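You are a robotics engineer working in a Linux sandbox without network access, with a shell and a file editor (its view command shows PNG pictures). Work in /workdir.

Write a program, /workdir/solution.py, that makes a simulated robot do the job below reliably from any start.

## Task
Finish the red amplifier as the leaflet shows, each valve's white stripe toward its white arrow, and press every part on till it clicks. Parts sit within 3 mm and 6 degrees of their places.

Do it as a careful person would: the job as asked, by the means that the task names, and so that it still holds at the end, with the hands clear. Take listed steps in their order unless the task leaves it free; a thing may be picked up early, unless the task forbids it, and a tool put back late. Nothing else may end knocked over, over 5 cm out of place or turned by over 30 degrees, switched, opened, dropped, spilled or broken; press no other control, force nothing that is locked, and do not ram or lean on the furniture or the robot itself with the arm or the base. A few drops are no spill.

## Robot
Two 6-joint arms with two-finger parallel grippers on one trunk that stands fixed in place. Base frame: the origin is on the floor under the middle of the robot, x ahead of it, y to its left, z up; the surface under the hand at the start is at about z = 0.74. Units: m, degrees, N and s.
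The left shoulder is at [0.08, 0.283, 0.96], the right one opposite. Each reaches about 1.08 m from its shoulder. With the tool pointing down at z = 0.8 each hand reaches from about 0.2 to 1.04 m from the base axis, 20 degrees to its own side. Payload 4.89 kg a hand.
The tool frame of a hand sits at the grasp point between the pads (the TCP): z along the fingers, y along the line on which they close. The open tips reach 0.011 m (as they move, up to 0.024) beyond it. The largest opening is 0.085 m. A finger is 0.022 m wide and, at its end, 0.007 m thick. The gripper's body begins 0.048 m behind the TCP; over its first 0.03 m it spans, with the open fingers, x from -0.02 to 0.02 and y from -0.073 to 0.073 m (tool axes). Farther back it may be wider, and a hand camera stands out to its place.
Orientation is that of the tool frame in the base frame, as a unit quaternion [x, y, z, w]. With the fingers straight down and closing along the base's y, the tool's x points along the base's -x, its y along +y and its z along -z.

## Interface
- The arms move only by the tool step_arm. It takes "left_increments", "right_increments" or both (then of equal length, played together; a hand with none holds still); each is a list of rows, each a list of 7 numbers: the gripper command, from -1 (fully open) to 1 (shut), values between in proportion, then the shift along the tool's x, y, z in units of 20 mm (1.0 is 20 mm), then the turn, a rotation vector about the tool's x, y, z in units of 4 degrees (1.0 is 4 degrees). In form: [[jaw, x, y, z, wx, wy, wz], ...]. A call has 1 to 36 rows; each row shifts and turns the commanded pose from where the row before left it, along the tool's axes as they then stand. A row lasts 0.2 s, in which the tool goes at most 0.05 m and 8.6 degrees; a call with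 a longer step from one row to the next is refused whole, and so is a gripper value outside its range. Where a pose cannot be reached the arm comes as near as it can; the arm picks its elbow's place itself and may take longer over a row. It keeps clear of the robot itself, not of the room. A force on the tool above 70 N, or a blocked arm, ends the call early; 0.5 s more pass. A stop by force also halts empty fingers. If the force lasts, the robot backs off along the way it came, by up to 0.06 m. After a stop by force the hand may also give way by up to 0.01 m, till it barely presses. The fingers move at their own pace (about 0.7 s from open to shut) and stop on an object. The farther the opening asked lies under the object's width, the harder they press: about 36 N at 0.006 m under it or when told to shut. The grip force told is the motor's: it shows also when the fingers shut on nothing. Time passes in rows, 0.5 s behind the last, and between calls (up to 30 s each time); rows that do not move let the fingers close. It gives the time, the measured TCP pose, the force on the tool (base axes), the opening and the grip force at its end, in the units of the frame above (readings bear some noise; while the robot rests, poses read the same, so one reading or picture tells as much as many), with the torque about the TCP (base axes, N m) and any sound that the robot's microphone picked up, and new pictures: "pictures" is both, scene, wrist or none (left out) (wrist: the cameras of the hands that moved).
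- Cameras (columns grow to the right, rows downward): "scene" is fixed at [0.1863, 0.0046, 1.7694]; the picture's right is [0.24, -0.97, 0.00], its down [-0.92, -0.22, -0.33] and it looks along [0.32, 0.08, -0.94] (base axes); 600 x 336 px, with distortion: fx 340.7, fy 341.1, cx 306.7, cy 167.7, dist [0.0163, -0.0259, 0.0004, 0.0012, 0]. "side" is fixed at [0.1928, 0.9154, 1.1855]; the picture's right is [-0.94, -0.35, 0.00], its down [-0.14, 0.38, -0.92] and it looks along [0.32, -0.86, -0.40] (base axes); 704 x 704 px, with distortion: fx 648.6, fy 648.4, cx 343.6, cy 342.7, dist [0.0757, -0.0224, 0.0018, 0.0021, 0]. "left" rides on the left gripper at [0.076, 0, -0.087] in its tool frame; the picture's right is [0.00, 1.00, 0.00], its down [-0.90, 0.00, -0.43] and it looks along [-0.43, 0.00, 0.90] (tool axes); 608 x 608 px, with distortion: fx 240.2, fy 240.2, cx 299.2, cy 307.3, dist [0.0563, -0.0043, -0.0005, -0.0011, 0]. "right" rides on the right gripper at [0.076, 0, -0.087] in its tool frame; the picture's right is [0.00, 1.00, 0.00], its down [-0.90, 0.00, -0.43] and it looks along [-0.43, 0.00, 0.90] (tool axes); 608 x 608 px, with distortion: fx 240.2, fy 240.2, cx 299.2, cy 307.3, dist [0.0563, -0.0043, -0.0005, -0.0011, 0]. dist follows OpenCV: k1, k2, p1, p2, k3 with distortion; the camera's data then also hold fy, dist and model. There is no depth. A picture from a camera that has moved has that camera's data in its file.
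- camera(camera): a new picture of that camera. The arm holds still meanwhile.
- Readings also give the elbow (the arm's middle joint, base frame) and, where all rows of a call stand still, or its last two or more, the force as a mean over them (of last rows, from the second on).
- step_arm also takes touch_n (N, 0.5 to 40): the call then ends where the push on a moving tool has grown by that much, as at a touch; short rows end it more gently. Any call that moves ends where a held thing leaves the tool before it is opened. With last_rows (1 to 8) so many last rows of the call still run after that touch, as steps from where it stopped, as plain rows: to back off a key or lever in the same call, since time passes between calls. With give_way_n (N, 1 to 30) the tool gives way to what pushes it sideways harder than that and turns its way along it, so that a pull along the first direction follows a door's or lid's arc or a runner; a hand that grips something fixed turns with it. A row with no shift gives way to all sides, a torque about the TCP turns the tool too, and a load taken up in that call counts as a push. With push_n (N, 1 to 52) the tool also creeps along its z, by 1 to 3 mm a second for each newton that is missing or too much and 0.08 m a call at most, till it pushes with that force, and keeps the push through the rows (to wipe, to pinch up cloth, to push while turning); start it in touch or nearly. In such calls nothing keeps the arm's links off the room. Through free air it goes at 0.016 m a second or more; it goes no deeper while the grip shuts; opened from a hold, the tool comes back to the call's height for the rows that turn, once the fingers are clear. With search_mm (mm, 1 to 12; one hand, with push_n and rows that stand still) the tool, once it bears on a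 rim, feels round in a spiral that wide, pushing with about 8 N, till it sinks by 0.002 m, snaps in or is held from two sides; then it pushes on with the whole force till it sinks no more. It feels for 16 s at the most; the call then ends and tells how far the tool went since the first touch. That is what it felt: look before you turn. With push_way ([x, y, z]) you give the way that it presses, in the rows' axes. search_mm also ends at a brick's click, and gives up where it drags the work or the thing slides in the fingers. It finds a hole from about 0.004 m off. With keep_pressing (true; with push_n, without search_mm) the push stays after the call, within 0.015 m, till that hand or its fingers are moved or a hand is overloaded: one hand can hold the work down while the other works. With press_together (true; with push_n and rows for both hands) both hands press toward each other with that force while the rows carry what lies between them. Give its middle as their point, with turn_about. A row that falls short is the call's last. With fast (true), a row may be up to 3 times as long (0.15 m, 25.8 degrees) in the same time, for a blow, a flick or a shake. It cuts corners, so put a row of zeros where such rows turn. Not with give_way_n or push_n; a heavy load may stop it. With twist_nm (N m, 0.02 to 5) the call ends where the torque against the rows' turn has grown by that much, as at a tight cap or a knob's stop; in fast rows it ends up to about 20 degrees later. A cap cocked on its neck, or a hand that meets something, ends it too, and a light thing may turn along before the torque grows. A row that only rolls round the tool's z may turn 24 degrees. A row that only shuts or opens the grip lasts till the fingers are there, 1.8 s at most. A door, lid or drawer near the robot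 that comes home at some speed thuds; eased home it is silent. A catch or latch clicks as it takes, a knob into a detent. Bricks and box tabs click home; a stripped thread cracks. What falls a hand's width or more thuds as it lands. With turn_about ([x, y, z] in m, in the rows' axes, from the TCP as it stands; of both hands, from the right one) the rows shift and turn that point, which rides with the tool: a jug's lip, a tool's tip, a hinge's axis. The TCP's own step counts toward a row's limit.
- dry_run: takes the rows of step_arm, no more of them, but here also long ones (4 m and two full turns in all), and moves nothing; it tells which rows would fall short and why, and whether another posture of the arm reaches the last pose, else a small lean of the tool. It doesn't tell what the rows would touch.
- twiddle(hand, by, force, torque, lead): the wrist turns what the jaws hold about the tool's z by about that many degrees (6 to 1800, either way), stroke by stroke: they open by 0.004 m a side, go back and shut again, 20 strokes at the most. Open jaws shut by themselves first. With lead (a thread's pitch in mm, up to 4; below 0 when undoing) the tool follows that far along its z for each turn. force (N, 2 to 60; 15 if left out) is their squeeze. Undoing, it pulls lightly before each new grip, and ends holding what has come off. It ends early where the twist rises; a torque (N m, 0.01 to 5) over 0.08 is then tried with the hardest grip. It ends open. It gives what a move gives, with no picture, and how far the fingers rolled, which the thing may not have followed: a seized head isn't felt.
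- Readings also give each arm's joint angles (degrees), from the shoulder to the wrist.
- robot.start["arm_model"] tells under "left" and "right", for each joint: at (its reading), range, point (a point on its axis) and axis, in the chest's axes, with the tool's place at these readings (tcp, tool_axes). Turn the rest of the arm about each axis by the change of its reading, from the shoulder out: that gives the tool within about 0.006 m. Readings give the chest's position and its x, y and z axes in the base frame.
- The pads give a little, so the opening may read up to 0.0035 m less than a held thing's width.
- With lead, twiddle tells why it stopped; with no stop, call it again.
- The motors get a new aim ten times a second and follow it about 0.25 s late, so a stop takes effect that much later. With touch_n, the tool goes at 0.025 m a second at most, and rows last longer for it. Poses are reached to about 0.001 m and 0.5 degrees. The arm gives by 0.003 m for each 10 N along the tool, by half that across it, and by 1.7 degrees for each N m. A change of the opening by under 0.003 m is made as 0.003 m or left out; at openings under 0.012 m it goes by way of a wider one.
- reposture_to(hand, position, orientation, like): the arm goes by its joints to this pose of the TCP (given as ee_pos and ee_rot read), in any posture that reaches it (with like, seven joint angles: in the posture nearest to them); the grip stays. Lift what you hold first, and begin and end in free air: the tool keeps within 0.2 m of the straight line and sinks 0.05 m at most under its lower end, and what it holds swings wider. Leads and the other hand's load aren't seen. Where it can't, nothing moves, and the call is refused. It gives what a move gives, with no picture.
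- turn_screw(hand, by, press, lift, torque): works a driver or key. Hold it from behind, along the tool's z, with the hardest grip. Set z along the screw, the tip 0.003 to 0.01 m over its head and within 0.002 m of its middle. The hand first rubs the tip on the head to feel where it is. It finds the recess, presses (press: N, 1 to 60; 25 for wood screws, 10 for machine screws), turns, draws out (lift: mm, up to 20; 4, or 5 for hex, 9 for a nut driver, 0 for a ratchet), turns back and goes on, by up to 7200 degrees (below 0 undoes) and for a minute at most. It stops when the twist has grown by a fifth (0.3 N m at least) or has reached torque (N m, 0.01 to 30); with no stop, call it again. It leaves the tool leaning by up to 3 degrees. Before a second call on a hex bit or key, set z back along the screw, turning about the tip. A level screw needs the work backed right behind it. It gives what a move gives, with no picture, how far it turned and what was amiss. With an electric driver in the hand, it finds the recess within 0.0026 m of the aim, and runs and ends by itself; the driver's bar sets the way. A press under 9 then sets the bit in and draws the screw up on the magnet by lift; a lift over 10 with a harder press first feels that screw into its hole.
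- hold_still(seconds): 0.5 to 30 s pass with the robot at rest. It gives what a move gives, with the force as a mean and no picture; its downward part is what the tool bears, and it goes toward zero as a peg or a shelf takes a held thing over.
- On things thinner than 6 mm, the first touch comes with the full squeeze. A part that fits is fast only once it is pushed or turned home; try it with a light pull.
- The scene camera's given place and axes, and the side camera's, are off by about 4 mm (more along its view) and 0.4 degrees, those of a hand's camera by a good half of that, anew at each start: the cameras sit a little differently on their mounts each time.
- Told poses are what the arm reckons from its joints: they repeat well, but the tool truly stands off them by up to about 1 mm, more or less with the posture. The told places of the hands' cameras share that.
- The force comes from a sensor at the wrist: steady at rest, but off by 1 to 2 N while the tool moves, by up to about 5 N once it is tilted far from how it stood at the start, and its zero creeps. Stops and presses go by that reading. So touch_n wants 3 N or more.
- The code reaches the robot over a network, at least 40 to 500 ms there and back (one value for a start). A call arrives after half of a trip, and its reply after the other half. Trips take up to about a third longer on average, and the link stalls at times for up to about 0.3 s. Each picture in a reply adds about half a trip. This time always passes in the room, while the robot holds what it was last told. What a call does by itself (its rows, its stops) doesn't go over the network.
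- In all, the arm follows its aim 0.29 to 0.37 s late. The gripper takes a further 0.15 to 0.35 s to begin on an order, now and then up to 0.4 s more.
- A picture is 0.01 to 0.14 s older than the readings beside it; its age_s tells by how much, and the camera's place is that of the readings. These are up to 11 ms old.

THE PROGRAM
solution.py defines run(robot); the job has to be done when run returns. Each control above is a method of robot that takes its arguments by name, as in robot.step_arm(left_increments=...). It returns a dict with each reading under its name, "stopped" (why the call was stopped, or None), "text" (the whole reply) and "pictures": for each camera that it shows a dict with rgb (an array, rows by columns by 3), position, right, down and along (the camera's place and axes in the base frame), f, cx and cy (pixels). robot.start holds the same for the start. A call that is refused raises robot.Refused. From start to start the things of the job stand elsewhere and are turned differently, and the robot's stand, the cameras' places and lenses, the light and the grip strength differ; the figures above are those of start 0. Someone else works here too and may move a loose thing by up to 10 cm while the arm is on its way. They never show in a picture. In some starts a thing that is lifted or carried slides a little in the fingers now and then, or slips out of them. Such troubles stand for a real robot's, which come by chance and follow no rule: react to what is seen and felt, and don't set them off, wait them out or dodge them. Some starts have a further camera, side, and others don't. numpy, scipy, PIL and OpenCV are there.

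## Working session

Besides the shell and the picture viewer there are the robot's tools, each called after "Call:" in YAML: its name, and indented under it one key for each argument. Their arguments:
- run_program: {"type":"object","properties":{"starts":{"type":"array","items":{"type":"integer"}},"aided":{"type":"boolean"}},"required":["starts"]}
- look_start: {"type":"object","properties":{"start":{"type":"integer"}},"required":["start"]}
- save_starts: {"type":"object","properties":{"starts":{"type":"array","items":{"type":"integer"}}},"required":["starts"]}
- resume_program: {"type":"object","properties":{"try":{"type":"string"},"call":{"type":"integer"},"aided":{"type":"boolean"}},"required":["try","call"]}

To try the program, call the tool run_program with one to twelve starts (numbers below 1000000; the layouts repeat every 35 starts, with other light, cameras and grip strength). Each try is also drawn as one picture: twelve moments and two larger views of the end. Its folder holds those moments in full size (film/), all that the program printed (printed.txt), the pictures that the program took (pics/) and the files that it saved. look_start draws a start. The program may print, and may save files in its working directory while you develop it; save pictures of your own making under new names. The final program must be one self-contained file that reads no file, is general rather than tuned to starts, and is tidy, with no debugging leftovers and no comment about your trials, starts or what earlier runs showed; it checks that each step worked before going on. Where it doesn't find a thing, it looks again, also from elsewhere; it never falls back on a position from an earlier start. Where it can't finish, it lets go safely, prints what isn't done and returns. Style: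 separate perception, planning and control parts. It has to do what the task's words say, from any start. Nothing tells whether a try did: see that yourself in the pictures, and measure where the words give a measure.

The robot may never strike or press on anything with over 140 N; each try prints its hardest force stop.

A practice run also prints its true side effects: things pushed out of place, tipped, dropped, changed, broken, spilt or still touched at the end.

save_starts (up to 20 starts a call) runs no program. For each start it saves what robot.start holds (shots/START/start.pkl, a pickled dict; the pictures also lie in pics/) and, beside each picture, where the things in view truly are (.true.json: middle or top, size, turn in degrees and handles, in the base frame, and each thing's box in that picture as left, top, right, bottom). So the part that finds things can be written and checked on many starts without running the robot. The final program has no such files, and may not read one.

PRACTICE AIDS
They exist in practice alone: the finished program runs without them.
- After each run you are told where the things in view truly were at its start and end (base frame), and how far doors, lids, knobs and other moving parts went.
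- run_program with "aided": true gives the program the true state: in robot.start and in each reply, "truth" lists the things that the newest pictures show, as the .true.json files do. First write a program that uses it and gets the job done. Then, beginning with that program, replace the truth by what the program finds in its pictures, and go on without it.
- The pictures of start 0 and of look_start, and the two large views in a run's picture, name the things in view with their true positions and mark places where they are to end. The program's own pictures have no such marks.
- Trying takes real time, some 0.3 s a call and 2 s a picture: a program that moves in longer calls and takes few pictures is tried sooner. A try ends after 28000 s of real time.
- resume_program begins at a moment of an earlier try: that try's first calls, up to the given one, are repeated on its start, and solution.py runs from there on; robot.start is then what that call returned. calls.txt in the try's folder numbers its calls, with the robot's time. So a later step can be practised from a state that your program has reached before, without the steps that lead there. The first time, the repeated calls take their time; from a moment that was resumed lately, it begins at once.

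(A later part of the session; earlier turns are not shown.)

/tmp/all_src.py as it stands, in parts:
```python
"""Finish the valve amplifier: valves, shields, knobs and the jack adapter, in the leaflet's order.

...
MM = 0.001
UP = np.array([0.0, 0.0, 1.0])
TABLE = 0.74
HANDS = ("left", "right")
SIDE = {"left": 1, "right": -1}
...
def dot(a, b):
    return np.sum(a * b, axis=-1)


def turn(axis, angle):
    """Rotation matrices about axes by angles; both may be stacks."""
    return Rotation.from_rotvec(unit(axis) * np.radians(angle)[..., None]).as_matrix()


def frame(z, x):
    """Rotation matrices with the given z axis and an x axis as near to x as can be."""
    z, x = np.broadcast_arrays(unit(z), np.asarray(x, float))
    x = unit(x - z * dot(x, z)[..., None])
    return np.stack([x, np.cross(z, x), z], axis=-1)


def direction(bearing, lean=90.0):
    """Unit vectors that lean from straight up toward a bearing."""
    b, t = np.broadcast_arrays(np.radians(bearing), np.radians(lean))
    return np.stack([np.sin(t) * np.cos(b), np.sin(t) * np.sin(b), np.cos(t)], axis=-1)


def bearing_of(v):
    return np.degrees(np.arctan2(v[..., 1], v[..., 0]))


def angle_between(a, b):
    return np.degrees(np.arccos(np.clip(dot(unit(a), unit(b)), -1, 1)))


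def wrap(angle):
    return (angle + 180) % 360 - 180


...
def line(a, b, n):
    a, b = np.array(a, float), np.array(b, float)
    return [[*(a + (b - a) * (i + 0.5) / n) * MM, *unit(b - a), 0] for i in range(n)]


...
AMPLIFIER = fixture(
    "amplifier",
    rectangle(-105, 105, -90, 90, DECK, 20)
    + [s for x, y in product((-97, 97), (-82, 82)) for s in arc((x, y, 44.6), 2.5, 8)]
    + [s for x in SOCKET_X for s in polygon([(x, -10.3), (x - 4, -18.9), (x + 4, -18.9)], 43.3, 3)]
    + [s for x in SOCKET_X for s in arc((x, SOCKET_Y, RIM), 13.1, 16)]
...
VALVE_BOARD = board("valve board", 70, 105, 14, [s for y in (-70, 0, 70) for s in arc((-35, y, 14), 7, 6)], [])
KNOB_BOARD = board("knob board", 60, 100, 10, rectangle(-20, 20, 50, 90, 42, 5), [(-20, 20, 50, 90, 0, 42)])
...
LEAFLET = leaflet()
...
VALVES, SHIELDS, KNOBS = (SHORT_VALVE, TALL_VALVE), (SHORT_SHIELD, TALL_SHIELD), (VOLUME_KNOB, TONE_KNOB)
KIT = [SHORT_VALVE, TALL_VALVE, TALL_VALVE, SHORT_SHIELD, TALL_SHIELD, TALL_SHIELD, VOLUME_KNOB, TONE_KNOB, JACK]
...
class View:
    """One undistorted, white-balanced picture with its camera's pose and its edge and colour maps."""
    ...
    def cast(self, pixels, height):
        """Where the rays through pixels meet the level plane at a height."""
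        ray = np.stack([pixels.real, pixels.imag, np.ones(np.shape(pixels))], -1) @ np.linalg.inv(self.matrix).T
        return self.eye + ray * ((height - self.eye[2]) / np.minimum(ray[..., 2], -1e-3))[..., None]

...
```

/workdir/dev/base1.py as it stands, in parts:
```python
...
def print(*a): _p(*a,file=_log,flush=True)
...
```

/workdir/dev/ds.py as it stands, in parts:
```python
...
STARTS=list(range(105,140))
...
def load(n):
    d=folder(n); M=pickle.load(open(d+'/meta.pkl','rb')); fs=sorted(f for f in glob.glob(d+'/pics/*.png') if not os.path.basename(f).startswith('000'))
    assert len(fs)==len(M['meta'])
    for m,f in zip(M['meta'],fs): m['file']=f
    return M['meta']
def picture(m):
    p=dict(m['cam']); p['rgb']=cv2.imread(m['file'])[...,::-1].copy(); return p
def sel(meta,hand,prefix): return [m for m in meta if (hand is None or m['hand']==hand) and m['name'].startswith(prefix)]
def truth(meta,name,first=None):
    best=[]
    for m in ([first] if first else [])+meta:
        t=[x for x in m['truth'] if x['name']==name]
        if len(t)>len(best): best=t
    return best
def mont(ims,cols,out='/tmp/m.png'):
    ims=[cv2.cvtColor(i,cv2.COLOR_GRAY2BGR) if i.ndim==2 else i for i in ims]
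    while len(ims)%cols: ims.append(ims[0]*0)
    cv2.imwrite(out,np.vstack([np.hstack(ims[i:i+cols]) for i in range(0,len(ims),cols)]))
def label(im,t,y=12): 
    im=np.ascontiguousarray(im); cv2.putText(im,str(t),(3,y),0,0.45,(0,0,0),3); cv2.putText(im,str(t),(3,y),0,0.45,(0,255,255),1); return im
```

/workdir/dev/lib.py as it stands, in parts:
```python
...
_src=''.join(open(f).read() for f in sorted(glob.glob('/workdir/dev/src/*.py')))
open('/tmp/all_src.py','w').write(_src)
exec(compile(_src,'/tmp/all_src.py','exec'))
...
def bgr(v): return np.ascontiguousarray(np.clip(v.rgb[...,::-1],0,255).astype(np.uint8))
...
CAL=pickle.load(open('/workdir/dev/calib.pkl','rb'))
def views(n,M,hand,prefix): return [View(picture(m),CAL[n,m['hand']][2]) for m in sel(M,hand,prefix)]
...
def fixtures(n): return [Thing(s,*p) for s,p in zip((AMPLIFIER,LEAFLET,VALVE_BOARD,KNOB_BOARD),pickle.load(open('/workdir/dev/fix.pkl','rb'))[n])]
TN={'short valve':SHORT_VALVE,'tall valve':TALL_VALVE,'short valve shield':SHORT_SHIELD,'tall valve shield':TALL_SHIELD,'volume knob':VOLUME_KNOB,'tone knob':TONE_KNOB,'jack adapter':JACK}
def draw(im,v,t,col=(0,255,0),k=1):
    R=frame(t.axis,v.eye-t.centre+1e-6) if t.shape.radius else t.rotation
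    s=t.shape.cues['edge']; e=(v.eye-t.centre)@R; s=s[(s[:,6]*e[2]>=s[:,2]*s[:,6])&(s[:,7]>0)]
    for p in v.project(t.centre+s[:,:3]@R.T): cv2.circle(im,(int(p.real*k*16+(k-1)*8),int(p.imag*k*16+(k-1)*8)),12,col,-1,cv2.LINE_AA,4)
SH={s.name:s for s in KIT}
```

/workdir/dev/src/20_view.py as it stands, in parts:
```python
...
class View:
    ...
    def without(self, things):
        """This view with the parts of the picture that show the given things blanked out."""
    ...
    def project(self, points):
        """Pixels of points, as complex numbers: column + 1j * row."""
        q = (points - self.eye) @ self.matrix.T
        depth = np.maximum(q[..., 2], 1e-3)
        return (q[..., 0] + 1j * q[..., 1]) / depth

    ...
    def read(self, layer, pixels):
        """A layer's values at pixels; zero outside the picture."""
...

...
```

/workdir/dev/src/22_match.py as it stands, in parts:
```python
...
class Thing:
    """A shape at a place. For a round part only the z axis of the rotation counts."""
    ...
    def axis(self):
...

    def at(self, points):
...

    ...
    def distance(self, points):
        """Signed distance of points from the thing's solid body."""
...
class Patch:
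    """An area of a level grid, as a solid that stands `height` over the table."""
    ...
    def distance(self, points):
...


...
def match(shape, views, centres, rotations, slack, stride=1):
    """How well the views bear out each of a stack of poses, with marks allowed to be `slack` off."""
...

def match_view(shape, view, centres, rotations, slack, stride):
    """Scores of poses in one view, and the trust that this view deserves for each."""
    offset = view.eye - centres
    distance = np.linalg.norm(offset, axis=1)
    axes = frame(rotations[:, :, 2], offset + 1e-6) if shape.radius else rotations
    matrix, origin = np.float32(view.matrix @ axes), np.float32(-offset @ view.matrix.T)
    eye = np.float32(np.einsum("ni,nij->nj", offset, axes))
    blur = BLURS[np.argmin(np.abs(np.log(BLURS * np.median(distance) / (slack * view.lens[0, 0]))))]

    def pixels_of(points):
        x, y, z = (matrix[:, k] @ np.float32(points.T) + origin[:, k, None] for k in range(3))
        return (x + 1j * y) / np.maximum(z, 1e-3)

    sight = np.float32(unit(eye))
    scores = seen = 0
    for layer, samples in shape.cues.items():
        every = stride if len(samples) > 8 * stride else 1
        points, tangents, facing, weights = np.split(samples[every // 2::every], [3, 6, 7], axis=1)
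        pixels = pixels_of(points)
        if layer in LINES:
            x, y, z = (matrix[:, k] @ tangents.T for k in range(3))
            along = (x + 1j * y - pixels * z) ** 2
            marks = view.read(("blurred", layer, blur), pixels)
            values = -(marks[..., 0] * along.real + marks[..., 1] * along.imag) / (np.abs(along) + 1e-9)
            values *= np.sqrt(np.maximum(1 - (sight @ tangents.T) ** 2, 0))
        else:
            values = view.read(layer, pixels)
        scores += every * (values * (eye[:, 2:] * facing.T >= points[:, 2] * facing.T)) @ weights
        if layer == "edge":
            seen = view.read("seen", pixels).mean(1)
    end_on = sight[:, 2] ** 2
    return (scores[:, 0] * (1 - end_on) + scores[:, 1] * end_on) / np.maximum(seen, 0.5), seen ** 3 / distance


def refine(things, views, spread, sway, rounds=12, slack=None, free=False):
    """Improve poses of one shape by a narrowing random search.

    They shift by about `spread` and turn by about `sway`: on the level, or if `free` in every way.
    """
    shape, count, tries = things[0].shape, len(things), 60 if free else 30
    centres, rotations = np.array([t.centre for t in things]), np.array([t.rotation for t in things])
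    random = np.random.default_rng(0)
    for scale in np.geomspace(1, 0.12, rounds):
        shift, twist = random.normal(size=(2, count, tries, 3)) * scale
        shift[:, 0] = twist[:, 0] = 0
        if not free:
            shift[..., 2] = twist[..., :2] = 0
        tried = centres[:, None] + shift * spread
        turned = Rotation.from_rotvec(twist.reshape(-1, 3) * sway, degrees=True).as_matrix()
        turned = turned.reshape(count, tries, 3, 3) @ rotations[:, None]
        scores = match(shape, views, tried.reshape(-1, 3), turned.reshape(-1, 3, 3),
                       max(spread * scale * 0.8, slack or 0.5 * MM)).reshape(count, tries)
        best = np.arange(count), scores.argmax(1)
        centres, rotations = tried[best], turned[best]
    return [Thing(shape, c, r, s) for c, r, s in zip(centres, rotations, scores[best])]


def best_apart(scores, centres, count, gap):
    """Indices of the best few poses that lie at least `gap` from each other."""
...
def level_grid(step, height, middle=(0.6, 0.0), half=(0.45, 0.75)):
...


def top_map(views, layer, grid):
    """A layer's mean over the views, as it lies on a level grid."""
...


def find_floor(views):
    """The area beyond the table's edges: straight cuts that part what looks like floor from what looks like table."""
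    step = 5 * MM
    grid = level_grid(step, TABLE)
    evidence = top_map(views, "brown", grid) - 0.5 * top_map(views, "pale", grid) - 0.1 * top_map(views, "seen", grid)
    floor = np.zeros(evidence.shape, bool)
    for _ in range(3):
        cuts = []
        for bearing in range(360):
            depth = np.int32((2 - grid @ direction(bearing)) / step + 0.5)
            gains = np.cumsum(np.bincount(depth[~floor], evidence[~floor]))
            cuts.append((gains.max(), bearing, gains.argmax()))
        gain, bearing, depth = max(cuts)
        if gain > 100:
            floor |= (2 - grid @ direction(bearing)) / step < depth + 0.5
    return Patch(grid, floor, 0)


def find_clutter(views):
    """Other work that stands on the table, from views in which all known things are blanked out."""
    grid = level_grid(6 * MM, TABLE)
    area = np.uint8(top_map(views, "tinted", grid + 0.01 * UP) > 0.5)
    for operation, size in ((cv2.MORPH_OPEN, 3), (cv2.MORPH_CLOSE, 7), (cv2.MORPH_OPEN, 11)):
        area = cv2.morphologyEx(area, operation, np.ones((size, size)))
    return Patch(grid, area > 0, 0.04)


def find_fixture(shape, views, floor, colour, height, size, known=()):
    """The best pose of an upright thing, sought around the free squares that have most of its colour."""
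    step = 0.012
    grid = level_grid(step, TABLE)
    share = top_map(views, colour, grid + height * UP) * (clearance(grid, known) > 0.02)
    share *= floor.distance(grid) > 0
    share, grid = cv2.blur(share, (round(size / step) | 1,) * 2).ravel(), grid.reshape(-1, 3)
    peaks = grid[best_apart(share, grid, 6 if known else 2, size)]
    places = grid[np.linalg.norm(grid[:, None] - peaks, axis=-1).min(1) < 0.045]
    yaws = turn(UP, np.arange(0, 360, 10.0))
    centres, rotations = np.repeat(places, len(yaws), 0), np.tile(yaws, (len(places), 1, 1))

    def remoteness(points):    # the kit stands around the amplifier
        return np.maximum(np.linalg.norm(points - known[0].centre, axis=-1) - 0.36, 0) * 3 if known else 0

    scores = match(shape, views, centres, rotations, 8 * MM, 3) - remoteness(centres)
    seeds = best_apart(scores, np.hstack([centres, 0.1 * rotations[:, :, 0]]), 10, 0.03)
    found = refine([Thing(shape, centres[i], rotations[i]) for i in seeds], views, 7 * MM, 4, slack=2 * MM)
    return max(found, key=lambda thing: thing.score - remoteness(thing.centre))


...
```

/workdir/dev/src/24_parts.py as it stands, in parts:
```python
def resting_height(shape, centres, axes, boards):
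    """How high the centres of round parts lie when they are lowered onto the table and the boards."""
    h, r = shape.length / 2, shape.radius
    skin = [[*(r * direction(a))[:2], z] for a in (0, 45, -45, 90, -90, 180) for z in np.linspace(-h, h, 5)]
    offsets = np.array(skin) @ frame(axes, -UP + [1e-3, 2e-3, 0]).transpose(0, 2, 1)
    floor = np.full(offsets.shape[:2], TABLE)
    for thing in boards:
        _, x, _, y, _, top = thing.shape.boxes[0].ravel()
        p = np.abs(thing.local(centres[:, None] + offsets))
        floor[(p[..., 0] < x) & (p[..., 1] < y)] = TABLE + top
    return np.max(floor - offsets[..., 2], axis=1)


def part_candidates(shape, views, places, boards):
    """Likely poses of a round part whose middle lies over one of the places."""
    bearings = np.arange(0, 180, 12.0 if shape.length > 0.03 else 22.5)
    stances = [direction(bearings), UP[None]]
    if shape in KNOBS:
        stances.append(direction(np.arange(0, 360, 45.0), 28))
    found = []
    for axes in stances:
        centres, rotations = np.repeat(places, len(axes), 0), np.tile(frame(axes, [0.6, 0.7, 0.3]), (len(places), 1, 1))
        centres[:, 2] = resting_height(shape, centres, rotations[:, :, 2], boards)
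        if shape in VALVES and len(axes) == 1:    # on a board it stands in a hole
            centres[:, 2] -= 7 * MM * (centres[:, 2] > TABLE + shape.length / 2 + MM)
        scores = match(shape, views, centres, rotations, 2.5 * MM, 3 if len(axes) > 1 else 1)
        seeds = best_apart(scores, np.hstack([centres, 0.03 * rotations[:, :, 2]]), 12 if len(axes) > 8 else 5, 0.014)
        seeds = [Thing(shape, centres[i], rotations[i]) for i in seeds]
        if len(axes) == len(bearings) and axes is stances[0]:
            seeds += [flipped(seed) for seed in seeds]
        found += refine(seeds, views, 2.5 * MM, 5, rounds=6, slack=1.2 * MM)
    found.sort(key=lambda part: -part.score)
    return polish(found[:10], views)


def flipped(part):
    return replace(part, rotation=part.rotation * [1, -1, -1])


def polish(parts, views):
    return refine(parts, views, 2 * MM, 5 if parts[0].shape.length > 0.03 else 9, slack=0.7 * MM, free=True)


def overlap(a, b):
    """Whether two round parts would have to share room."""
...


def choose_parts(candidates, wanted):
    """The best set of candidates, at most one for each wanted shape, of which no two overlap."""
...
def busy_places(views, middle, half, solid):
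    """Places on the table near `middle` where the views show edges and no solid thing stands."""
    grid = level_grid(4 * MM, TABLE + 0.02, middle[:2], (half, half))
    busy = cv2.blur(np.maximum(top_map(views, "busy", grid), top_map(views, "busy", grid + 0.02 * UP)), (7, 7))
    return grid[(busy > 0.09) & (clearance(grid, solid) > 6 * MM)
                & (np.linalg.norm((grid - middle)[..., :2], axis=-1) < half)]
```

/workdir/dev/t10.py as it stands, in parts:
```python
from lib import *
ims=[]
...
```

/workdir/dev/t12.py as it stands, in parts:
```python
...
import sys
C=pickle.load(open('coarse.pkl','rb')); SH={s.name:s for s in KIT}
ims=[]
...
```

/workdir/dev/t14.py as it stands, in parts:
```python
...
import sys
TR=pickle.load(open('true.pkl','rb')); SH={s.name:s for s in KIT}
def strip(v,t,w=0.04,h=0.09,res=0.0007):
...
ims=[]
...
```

View /tmp/m.png

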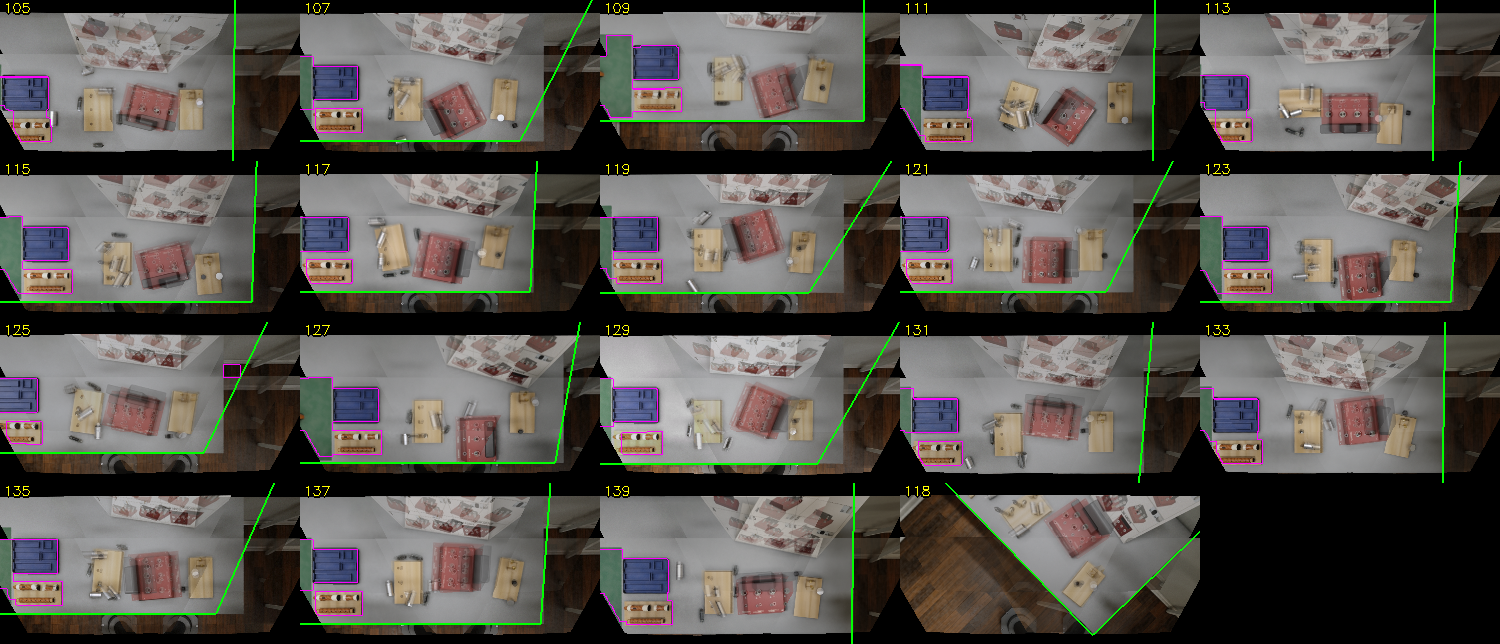

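```bash
cd /workdir/dev; python - <<'E'
s=open('src/22_match.py').read()
a=s.index('def find_floor('); b=s.index('def find_clutter(')
s=s[:a]+'''def find_floor(views):
    """The area beyond the table: the table is the rectangle with the most pale top and the least brown floor in it."""
    step = 5 * MM
    grid = level_grid(step, TABLE)
    floorlike = top_map(views, "brown", grid) - 0.4 * top_map(views, "pale", grid) - 0.1 * top_map(views, "seen", grid)

    def outside(bearing):
        depths = [np.int32((2 + grid @ direction(bearing + 90 * side)) / step + 0.5) for side in range(4)]
        cuts = np.zeros((4, *floorlike.shape), bool)
        for side in [0, 1, 2, 3] * 2:
            cuts[side] = False
            gains = np.cumsum(np.bincount(depths[side].ravel(), (floorlike * ~cuts.any(0)).ravel()))
            cuts[side] = (depths[side] <= gains.argmax()) & (gains.max() > 100)
        return cuts.any(0)

    return Patch(grid, max(map(outside, range(90)), key=lambda area: floorlike[area].sum()), 0)


'''+s[b:]
open('src/22_match.py','w').write(s)
E
cat > t8.py <<'E'
from lib import *
from multiprocessing import Pool
def err(t,T,off=0):
    R=turn(UP,T['yaw']); c=np.array(T['centre'])+R[:,1]*off
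    return np.linalg.norm((t.centre-c)[:2])*1000,wrap(bearing_of(t.rotation[:,0])-T['yaw'])
def job(n):
    M=load(n); t=time.time(); hv=views(n,M,None,'high'); m0=sel(M,None,'high1')[0]
    tb=find_floor(hv); a=find_fixture(AMPLIFIER,hv,tb,'red',0.043,0.17)
    l=find_fixture(LEAFLET,hv,tb,'red',0.035,0.05,[a])
    kb=find_fixture(KNOB_BOARD,hv,tb,'wood',0.012,0.11,[a]); vb=find_fixture(VALVE_BOARD,hv,tb,'wood',0.012,0.13,[a,kb]); 
    E=[(x.score,*err(x,truth(M,k,m0)[0],o)) for x,k,o in((a,'headphone amplifier',0),(l,'amplifier leaflet',-0.0765),(vb,'valve board',0),(kb,'knob board',0))]
    if any(e[1]>3 or e[0]<0.8 for e in E) or abs(E[3][2])>3: print(n,*['| %.2f %4.1f %6.1f'%e for e in E],'t=%.1f'%(time.time()-t))
    if abs(E[3][2])>90: kb.rotation=kb.rotation*[-1,-1,1]
    cl=find_clutter([v.without([a,l,vb,kb,tb]) for v in hv])
    g=level_grid(0.005,TABLE); e=tb.distance(g)>0; 
    P=np.array([T['centre'] for k in TN for T in truth(M,k)]); P[:,2]=TABLE
    return [(x.centre,x.rotation) for x in(a,l,vb,kb)],(tb,cl),(round(g[e][:,1].min(),2),round(tb.distance(P).min()*1000),round(cl.distance(P).min()*1000))
cv2.setNumThreads(1)
r=Pool(2).map(job,STARTS,1)
pickle.dump({n:x[0] for n,x in zip(STARTS,r)},open('fix.pkl','wb'))
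pickle.dump({n:[p.__dict__ for p in x[1]] for n,x in zip(STARTS,r)},open('patch.pkl','wb'))
print([(n,float(x[2][0]),*x[2][1:]) for n,x in zip(STARTS,r)])
E
cat >> lib.py <<'E'
def patches(n):
    out=[]
    for d in pickle.load(open('/workdir/dev/patch.pkl','rb'))[n]:
        p=Patch.__new__(Patch); p.__dict__=d; out.append(p)
    return out
E
sed -i 's/^from lib import \*/import lib\nfrom lib import *\nPatch.__module__="lib"/' t8.py
export OMP_NUM_THREADS=1 OPENBLAS_NUM_THREADS=1; time python t8.py
```

```text
109 | 1.30  1.6   -0.0 | 0.55 19.1  174.5 | 0.84  1.7    0.0 | 1.25  1.4    0.2 t=3.9
115 | 1.45  0.6   -0.5 | 1.19  1.2    0.2 | 0.94  0.8    0.2 | 1.16  0.7  180.0 t=4.2
[(105, -0.43, 169, 21), (106, -0.46, 139, 153), (107, -0.47, 8, 141), (108, -0.46, 131, 156), (109, -0.57, 88, 169), (110, -0.47, 71, 90), (111, -0.53, 148, 178), (112, -0.46, 89, 146), (113, -0.43, 125, 169), (114, -0.46, 86, 72), (115, -0.52, 115, 192), (116, -0.53, 161, 205), (117, -0.42, 85, 148), (118, -0.75, 0, 145), (119, -0.47, 28, 154), (120, -0.46, 85, 144), (121, -0.42, 145, 110), (122, -0.52, 92, 45), (123, -0.52, 96, 145), (124, -0.41, 90, 137), (125, -0.37, 68, 172), (126, -0.46, 79, 149), (127, -0.57, 120, 116), (128, -0.56, 79, 150), (129, -0.46, 98, 137), (130, -0.57, 90, 151), (131, -0.48, 217, 37), (132, -0.41, 48, 144), (133, -0.48, 159, 154), (134, -0.55, 235, 29), (135, -0.47, 94, 152), (136, -0.42, 77, 201), (137, -0.47, 110, 137), (138, -0.37, 82, 178), (139, -0.52, 165, 60)]
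real	1m42.035s
user	3m4.644s
sys	0m10.608s
```

```bash
cd /workdir/dev; python - <<'E'
s=open('src/22_match.py').read()
s=s.replace('''    def remoteness(points):    # the kit stands around the amplifier
        return np.maximum(np.linalg.norm(points - known[0].centre, axis=-1) - 0.36, 0) * 3 if known else 0

    scores = match(shape, views, centres, rotations, 8 * MM, 3) - remoteness(centres)''','''    def oddness(centre, rotation):    # the kit stands around the amplifier, and the leaflet faces it
        away = centre - known[0].centre if known else np.zeros(3)
        faces_away = (shape is LEAFLET) * (dot(away, rotation[..., 1]) < 0)
        return 3 * np.maximum(np.linalg.norm(away, axis=-1) - 0.36, 0) + faces_away

    scores = match(shape, views, centres, rotations, 8 * MM, 3) - oddness(centres, rotations)''').replace('thing.score - remoteness(thing.centre))','thing.score - oddness(thing.centre, thing.rotation))')
open('src/22_match.py','w').write(s)
import pickle
TR=pickle.load(open('true.pkl','rb'))
p=[p for p in TR[108] if 'valve' in p['name']][1]; p['R']=p['R']*[1,-1,-1]
pickle.dump(TR,open('true.pkl','wb'))
E
export OMP_NUM_THREADS=1 OPENBLAS_NUM_THREADS=1; python t8.py | cut -c1-200; python t14.py shield; cp /tmp/m.png /tmp/m1.png
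cat > t15.py <<'E'
from lib import *
TR=pickle.load(open('true.pkl','rb')); ims=[]
for n in STARTS:
    M=load(n)
    for p in TR[n]:
        if 'knob' not in p['name'] or p['T']['tilt']<3: continue
        t=Thing(SH[p['name']],p['centre'],p['R'])
        for v in views(n,M,None,'close|'+p['k']+'|'):
            im=cv2.resize(bgr(v),None,fx=2,fy=2,interpolation=2); draw(im,v,t,k=2); q=v.project(np.array([t.centre,t.at(UP*0.02)]))*2
            cv2.line(im,(int(q[0].real),int(q[0].imag)),(int(q[1].real),int(q[1].imag)),(0,0,255))
            ims.append(label(cv2.getRectSubPix(im,(130,130),(q[0].real,q[0].imag)),'%d t%d'%(n,p['T']['tilt'])))
mont(ims,12)
a,b=cv2.imread('/tmp/m1.png'),cv2.imread('/tmp/m.png'); w=min(a.shape[1],b.shape[1]); cv2.imwrite('/tmp/m.png',np.vstack([a[:,:w],b[:,:w]]))
E
python t15.py
```

```text
109 | 1.30  1.6   -0.0 | 0.80  1.5    0.3 | 0.84  1.7    0.0 | 1.25  1.4    0.2 t=5.0
115 | 1.45  0.6   -0.5 | 1.19  1.2    0.2 | 0.94  0.8    0.2 | 1.16  0.7  180.0 t=4.4
108 | 1.51  1.4   -0.0 | 0.28 22.6 -116.3 | 1.03  0.7   -0.0 | 1.35  1.0   -0.4 t=4.7
118 | 1.17  1.2    0.1 | 0.67  2.1   -0.9 | 0.59  1.5    0.1 | 0.54 45.5    0.2 t=3.3
129 | 1.49  0.3    0.1 | 1.03  0.6   -0.1 | 0.73  0.5   -0.1 | 1.32  0.3   -0.3 t=3.4
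[(105, -0.43, 169, 21), (106, -0.46, 139, 153), (107, -0.47, 8, 141), (108, -0.46, 131, 156), (109, -0.57, 88, 169), (110, -0.47, 71, 90), (111, -0.53, 148, 178), (112, -0.46, 89, 146), (113, -0.43, 1
```

View /tmp/m.png

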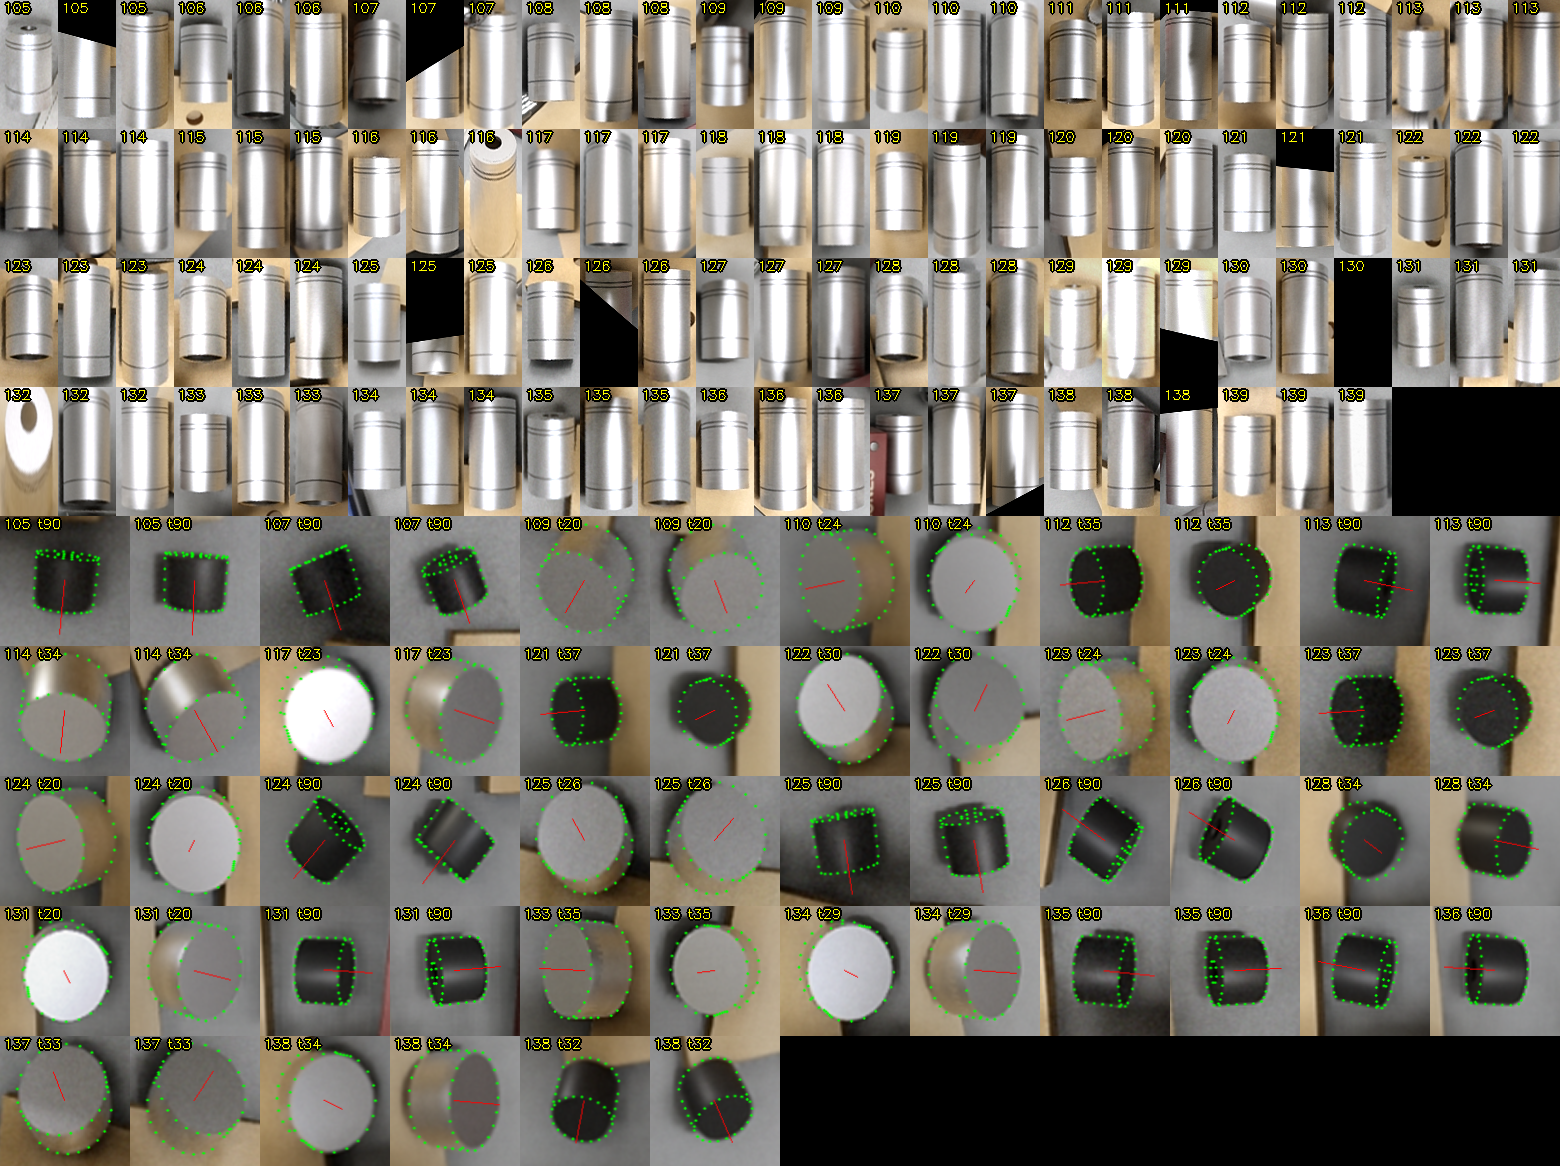

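```bash
cd /workdir/dev; sed -i 's|np.maximum(seen, 0.5), seen \*\* 3 / distance|np.maximum(seen, 0.1), seen ** 2 / distance|' src/22_match.py; sed -i "s/'t=%.1f'%(time.time()-t))/flush=True)/" t8.py; export OMP_NUM_THREADS=1 OPENBLAS_NUM_THREADS=1; python t8.py | cut -c1-100
cat > t10.py <<'E'
from lib import *
ims=[]
for n in [118,108]:
    M=load(n); vs=views(n,M,None,'high'); F=fixtures(n); C=patches(n)
    g=level_grid(0.003,TABLE)
    px=[v.project(g) for v in vs]
    seen=sum(v.read('seen',p) for v,p in zip(vs,px))
    im=sum(cv2.remap(v.rgb*v.valid[...,None],p.real.astype('f4'),p.imag.astype('f4'),1) for v,p in zip(vs,px))/np.maximum(seen,.5)[...,None]
    for c,col in zip(C+F,((0,255,0),(255,0,255))*3):
        d=c.distance(g-0.1*UP if c in C else g+0.005*UP); im[(d<0.003)&(d>0)]=col
    ims+=[label(np.clip(im[::-1,::-1,::-1],0,255).astype('u1')[20:],n)]
mont(ims,2)
E
python t10.py
```

```text
115 | 1.51  0.5   -0.5 | 1.38  1.2    0.2 | 0.96  0.8    0.2 | 1.21  0.7  179.9
118 | 1.19  1.2    0.1 | 0.88  2.0   -0.7 | 0.60  1.5    0.1 | 0.56 44.7    0.2
120 | 1.42  0.3   -0.3 | 0.96  3.5   -0.1 | 1.18  0.3   -0.1 | 1.27  0.2    0.1
129 | 1.50  0.3    0.1 | 1.12  0.7   -0.1 | 0.77  0.1    0.2 | 1.31  0.4   -0.4
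138 | 1.53  0.8   -0.4 | 1.20  1.6    0.1 | 1.11  0.5   -0.0 | 1.24  1.4  179.5
[(105, -0.43, 169, 21), (106, -0.46, 139, 153), (107, -0.47, 8, 141), (108, -0.46, 131, 156), (109, 
```

View /tmp/m.png

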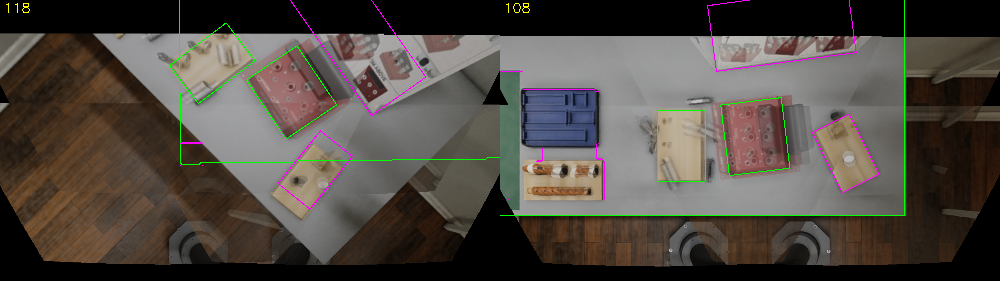

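```bash
cd /workdir/dev; python - <<'E'
s=open('src/22_match.py').read()
s=s.replace('''        cuts = np.zeros((4, *floorlike.shape), bool)
''','''        cuts = np.array([depth < np.median(depth[floorlike < -0.3]) - 0.1 / step for depth in depths])
''')
open('src/22_match.py','w').write(s)
E
export OMP_NUM_THREADS=1 OPENBLAS_NUM_THREADS=1; python t8.py | cut -c1-100
python - <<'E'
s=open('/workdir/dev/src/24_parts.py').read()
a=s.index('def part_candidates('); b=s.index('def flipped(')
s=s[:a]+'''def part_candidates(shape, views, places, boards, count=12):
    """Likely poses of a round part whose middle lies over one of the places."""
    around = np.arange(0, 360, 45.0 if shape in KNOBS else 15.0)
    stances = [direction(around), UP[None]] + [direction(around, 28)] * (shape in KNOBS)
    found = []
    for axes in stances:
        centres, rotations = np.repeat(places, len(axes), 0), np.tile(frame(axes, ASKEW), (len(places), 1, 1))
        centres[:, 2] = resting_height(shape, centres, rotations[:, :, 2], boards)
        if shape in VALVES and len(axes) == 1:    # on a board it stands in a hole
            centres[:, 2] -= 7 * MM * (centres[:, 2] > TABLE + shape.length / 2 + MM)
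        scores = match(shape, views, centres, rotations, 2.5 * MM, 2)
        seeds = best_apart(scores, np.hstack([centres, 0.03 * rotations[:, :, 2]]), count if len(axes) > 1 else count // 2, 0.016)
        found += refine([Thing(shape, centres[i], rotations[i]) for i in seeds], views, 2.5 * MM, 7, 5, 1.5 * MM, free=True)
    found.sort(key=lambda part: -part.score)
    found = polish(found[:count] + [flipped(part) for part in found[:count // 2] if abs(part.axis[2]) < 0.7], views)
    return sorted(found, key=lambda part: -part.score)


'''+s[b:]
s=s.replace('''    return refine(parts, views, 2 * MM, 5 if parts[0].shape.length > 0.03 else 9, slack=0.7 * MM, free=True)''','''    return refine(parts, views, 1.5 * MM, 3 if parts[0].shape.length > 0.03 else 7, 8, 0.9 * MM, free=True)''')
s=s.replace('-UP + [1e-3, 2e-3, 0]','ASKEW * MM - UP')
s=s.replace("(busy > 0.09)","(busy > 0.08)").replace("level_grid(4 * MM, TABLE + 0.02","level_grid(5 * MM, TABLE + 0.02").replace("(7, 7))","(5, 5))")
open('/workdir/dev/src/24_parts.py','w').write(s)
s=open('/workdir/dev/src/00_head.py').read().replace('TABLE = 0.74\n','ASKEW = np.array([0.61, 0.73, 0.31])    # a direction that no axis of interest takes\nTABLE = 0.74\n')
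open('/workdir/dev/src/00_head.py','w').write(s)
E
cat > tr1.py <<'E'
# gather features of candidates and true poses
import lib,sys,re
from lib import *
from multiprocessing import Pool
src=open('/tmp/all_src.py').read()
mv=src[src.index('def match_view('):src.index('def refine(')].replace('def match_view','def feat_view').replace('shape.cues','shape.onehot').replace('(scores[:, 0] * (1 - end_on) + scores[:, 1] * end_on) / np.maximum(seen, 0.1)','np.hstack([scores*(1-end_on[:,None]),scores*end_on[:,None]])/np.maximum(seen,0.1)[:,None]')
exec(mv)
class Rec:
    def __init__(s,name,cues,**k): s.cues=cues
ns_=dict(lib.__dict__); ns_['Shape']=Rec; exec(open('src/12_parts.py').read(),ns_)
for s,r in zip(KIT,ns_['KIT']):
    s.onehot={}; s.groups=r.cues
    for g,(layer,a,b,sm) in enumerate(r.cues):
        rows=[[*x,*(np.eye(len(r.cues))[g]/len(sm))] for x in sm]; s.onehot[layer]=np.float32([*s.onehot.get(layer,[]),*rows])
def feats(parts,vs,slack):
    c=np.array([p.centre for p in parts]); R=np.array([p.rotation for p in parts]); tot=0; sg=0
    for v in vs:
        f,t=feat_view(parts[0].shape,v,c,R,slack,1); t=t*(v.read('seen',v.project(c))>0); tot=tot+f*t[:,None]; sg=sg+t
    return tot/(sg+0.3)[:,None]
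TR=pickle.load(open('true.pkl','rb'))
def kind(p,T):
    "1 right, 0 wrong, -1 undecided"
    out=0
    for t in T:
        if t.shape is not p.shape: continue
        d=np.linalg.norm(t.centre-p.centre); a=angle_between(t.axis,p.axis)
        if p.shape in KNOBS and abs(t.axis[2])<0.3: a=min(a,180-a)
        if d<0.0035 and a<10: return 1
        if d<0.007 and a<22: out=-1
    return out
def job(n):
    M=load(n); a,l,vb,kb=fixtures(n); fl,cl=patches(n); fl.gap=fl.gap+0.02; out=[]; msg=''; t0=time.time(); rng=np.random.default_rng(n)
    if n in(123,131): a.centre=a.centre+[0,0,0]
    T=[Thing(SH[p['name']],p['centre'],p['R']) for p in TR[n]]; chosen=[]
    for hand,b,half,kit in(('left',vb,0.3,KIT[:6]),('right',kb,0.2,KIT[6:8])):
        hide=[a,l,fl,cl]
        vs=[v.without(hide) for v in views(n,M,hand,'high')+views(n,M,hand,'mid')]
        pl=busy_places(vs,b.centre,half,hide); C=[]
        for s in dict.fromkeys(kit):
            c=part_candidates(s,vs,pl,[vb,kb]); C+=c
            pos=[t for t in T if t.shape is s]; pos=refine(pos,vs,0.8*MM,1.5,6,0.9*MM,free=True)
            for t,q in zip([t for t in T if t.shape is s],pos): t.score=q.score
            allp=pos+c; y=[1]*len(pos)+[kind(p,T) for p in c]
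            out.append((s.name,'far',feats(allp,vs,0.9*MM),np.array(y),np.array([p.axis[2] for p in allp])))
        ch=choose_parts(C,kit); chosen+=[(p.shape.name,p.centre,p.rotation,p.score) for p in ch]
        for t in T:
            if t.shape in kit and not any(kind(p,[t]) for p in ch):
                msg+=' | %s z%.1f true %.2f cand %.2f'%(t.shape.name,t.axis[2],t.score,max([p.score for p in C if kind(p,[t])]+[0]))
        msg+=' [%.2f/%.2f]'%(min(t.score for t in T if t.shape in kit),max([p.score for p in C if all(not overlap(p,t) and not overlap(t,p) for t in T)]+[0]))
        if n in(123,131): hide=hide[1:]
        cm=sel(M,hand,'close')
        for i in range(0,len(cm)-1,2):
            k=cm[i]['name'].split('|')[1]
            if k=='jack adapter': continue
            vs=[View(picture(m),CAL[n,hand][2]).without(hide) for m in cm[i:i+2]]
            aim=vs[0].cast(np.array(299+192j),0.765); t=min([t for t in T if t.shape is TN[k]],key=lambda t:np.linalg.norm(t.centre-aim))
            if np.linalg.norm((t.centre-aim)[:2])>0.03: continue
            pl=level_grid(5*MM,TABLE,t.centre[:2]+rng.uniform(-.002,.002,2),(0.03,0.03)).reshape(-1,3); C=[]
            for s in dict.fromkeys(kit):
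                c=part_candidates(s,vs,pl,[vb,kb],4); C+=c
                pos=refine([t],vs,0.8*MM,1.5,6,0.9*MM,free=True) if s is t.shape else []
                allp=pos+c; y=[1]*len(pos)+[kind(p,T) for p in c]
                out.append((s.name,'near',feats(allp,vs,0.9*MM),np.array(y),np.array([p.axis[2] for p in allp])))
            C=[p for p in C if overlap(p,t) or overlap(t,p)] or C; best=max(C,key=lambda p:p.score)
            if not kind(best,T): msg+=' | NEAR %s z%.1f -> %s %.2f (%.2f) d%.0f a%.0f'%(t.shape.name,t.axis[2],best.shape.name,best.score,max([p.score for p in C if kind(p,[t])]+[0]),np.linalg.norm(best.centre-t.centre)*1000,angle_between(best.axis,t.axis))
    print(n,msg,flush=True)
    return out,chosen
if __name__=='__main__':
    cv2.setNumThreads(1); ns=[int(x) for x in sys.argv[2:]] or STARTS
    r=dict(zip(ns,Pool(2).map(job,ns,1))); pickle.dump({n:x[0] for n,x in r.items()},open(f'feat{sys.argv[1]}.pkl','wb')); pickle.dump({n:x[1] for n,x in r.items()},open('coarse.pkl','wb'))
E
time python tr1.py 0 106 110
```

```text
115 | 1.51  0.5   -0.5 | 1.38  1.2    0.2 | 0.96  0.8    0.2 | 1.21  0.7  179.9
118 | 1.19  1.2    0.1 | 0.88  2.0   -0.7 | 0.60  1.5    0.1 | 1.18  1.3    0.4
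120 | 1.42  0.3   -0.3 | 0.96  3.5   -0.1 | 1.18  0.3   -0.1 | 1.27  0.2    0.1
129 | 1.50  0.3    0.1 | 1.12  0.7   -0.1 | 0.77  0.1    0.2 | 1.31  0.4   -0.4
138 | 1.53  0.8   -0.4 | 1.20  1.6    0.1 | 1.11  0.5   -0.0 | 1.24  1.4  179.5
[(105, -0.43, 169, 21), (106, -0.46, 139, 153), (107, -0.47, 8, 141), (108, -0.46, 131, 156), (109, 
110  | tall valve z1.0 true 0.33 cand 0.33 | tall valve z0.0 true 0.29 cand 0.29 [0.29/0.37] [0.59/0.55]
106  [0.38/0.00] [0.67/0.00]
real	0m59.737s
user	1m23.120s
sys	0m31.060s
```

```bash
cd /workdir/dev; export OMP_NUM_THREADS=1 OPENBLAS_NUM_THREADS=1 MALLOC_TRIM_THRESHOLD_=2000000000 MALLOC_MMAP_THRESHOLD_=1000000000; time python tr1.py 0 > tr0.log 2>&1; cat tr0.log
```

```text
Still running in the background as job /tmp/bash_jobs.1000/c542553fb798 (pid 3751).
```

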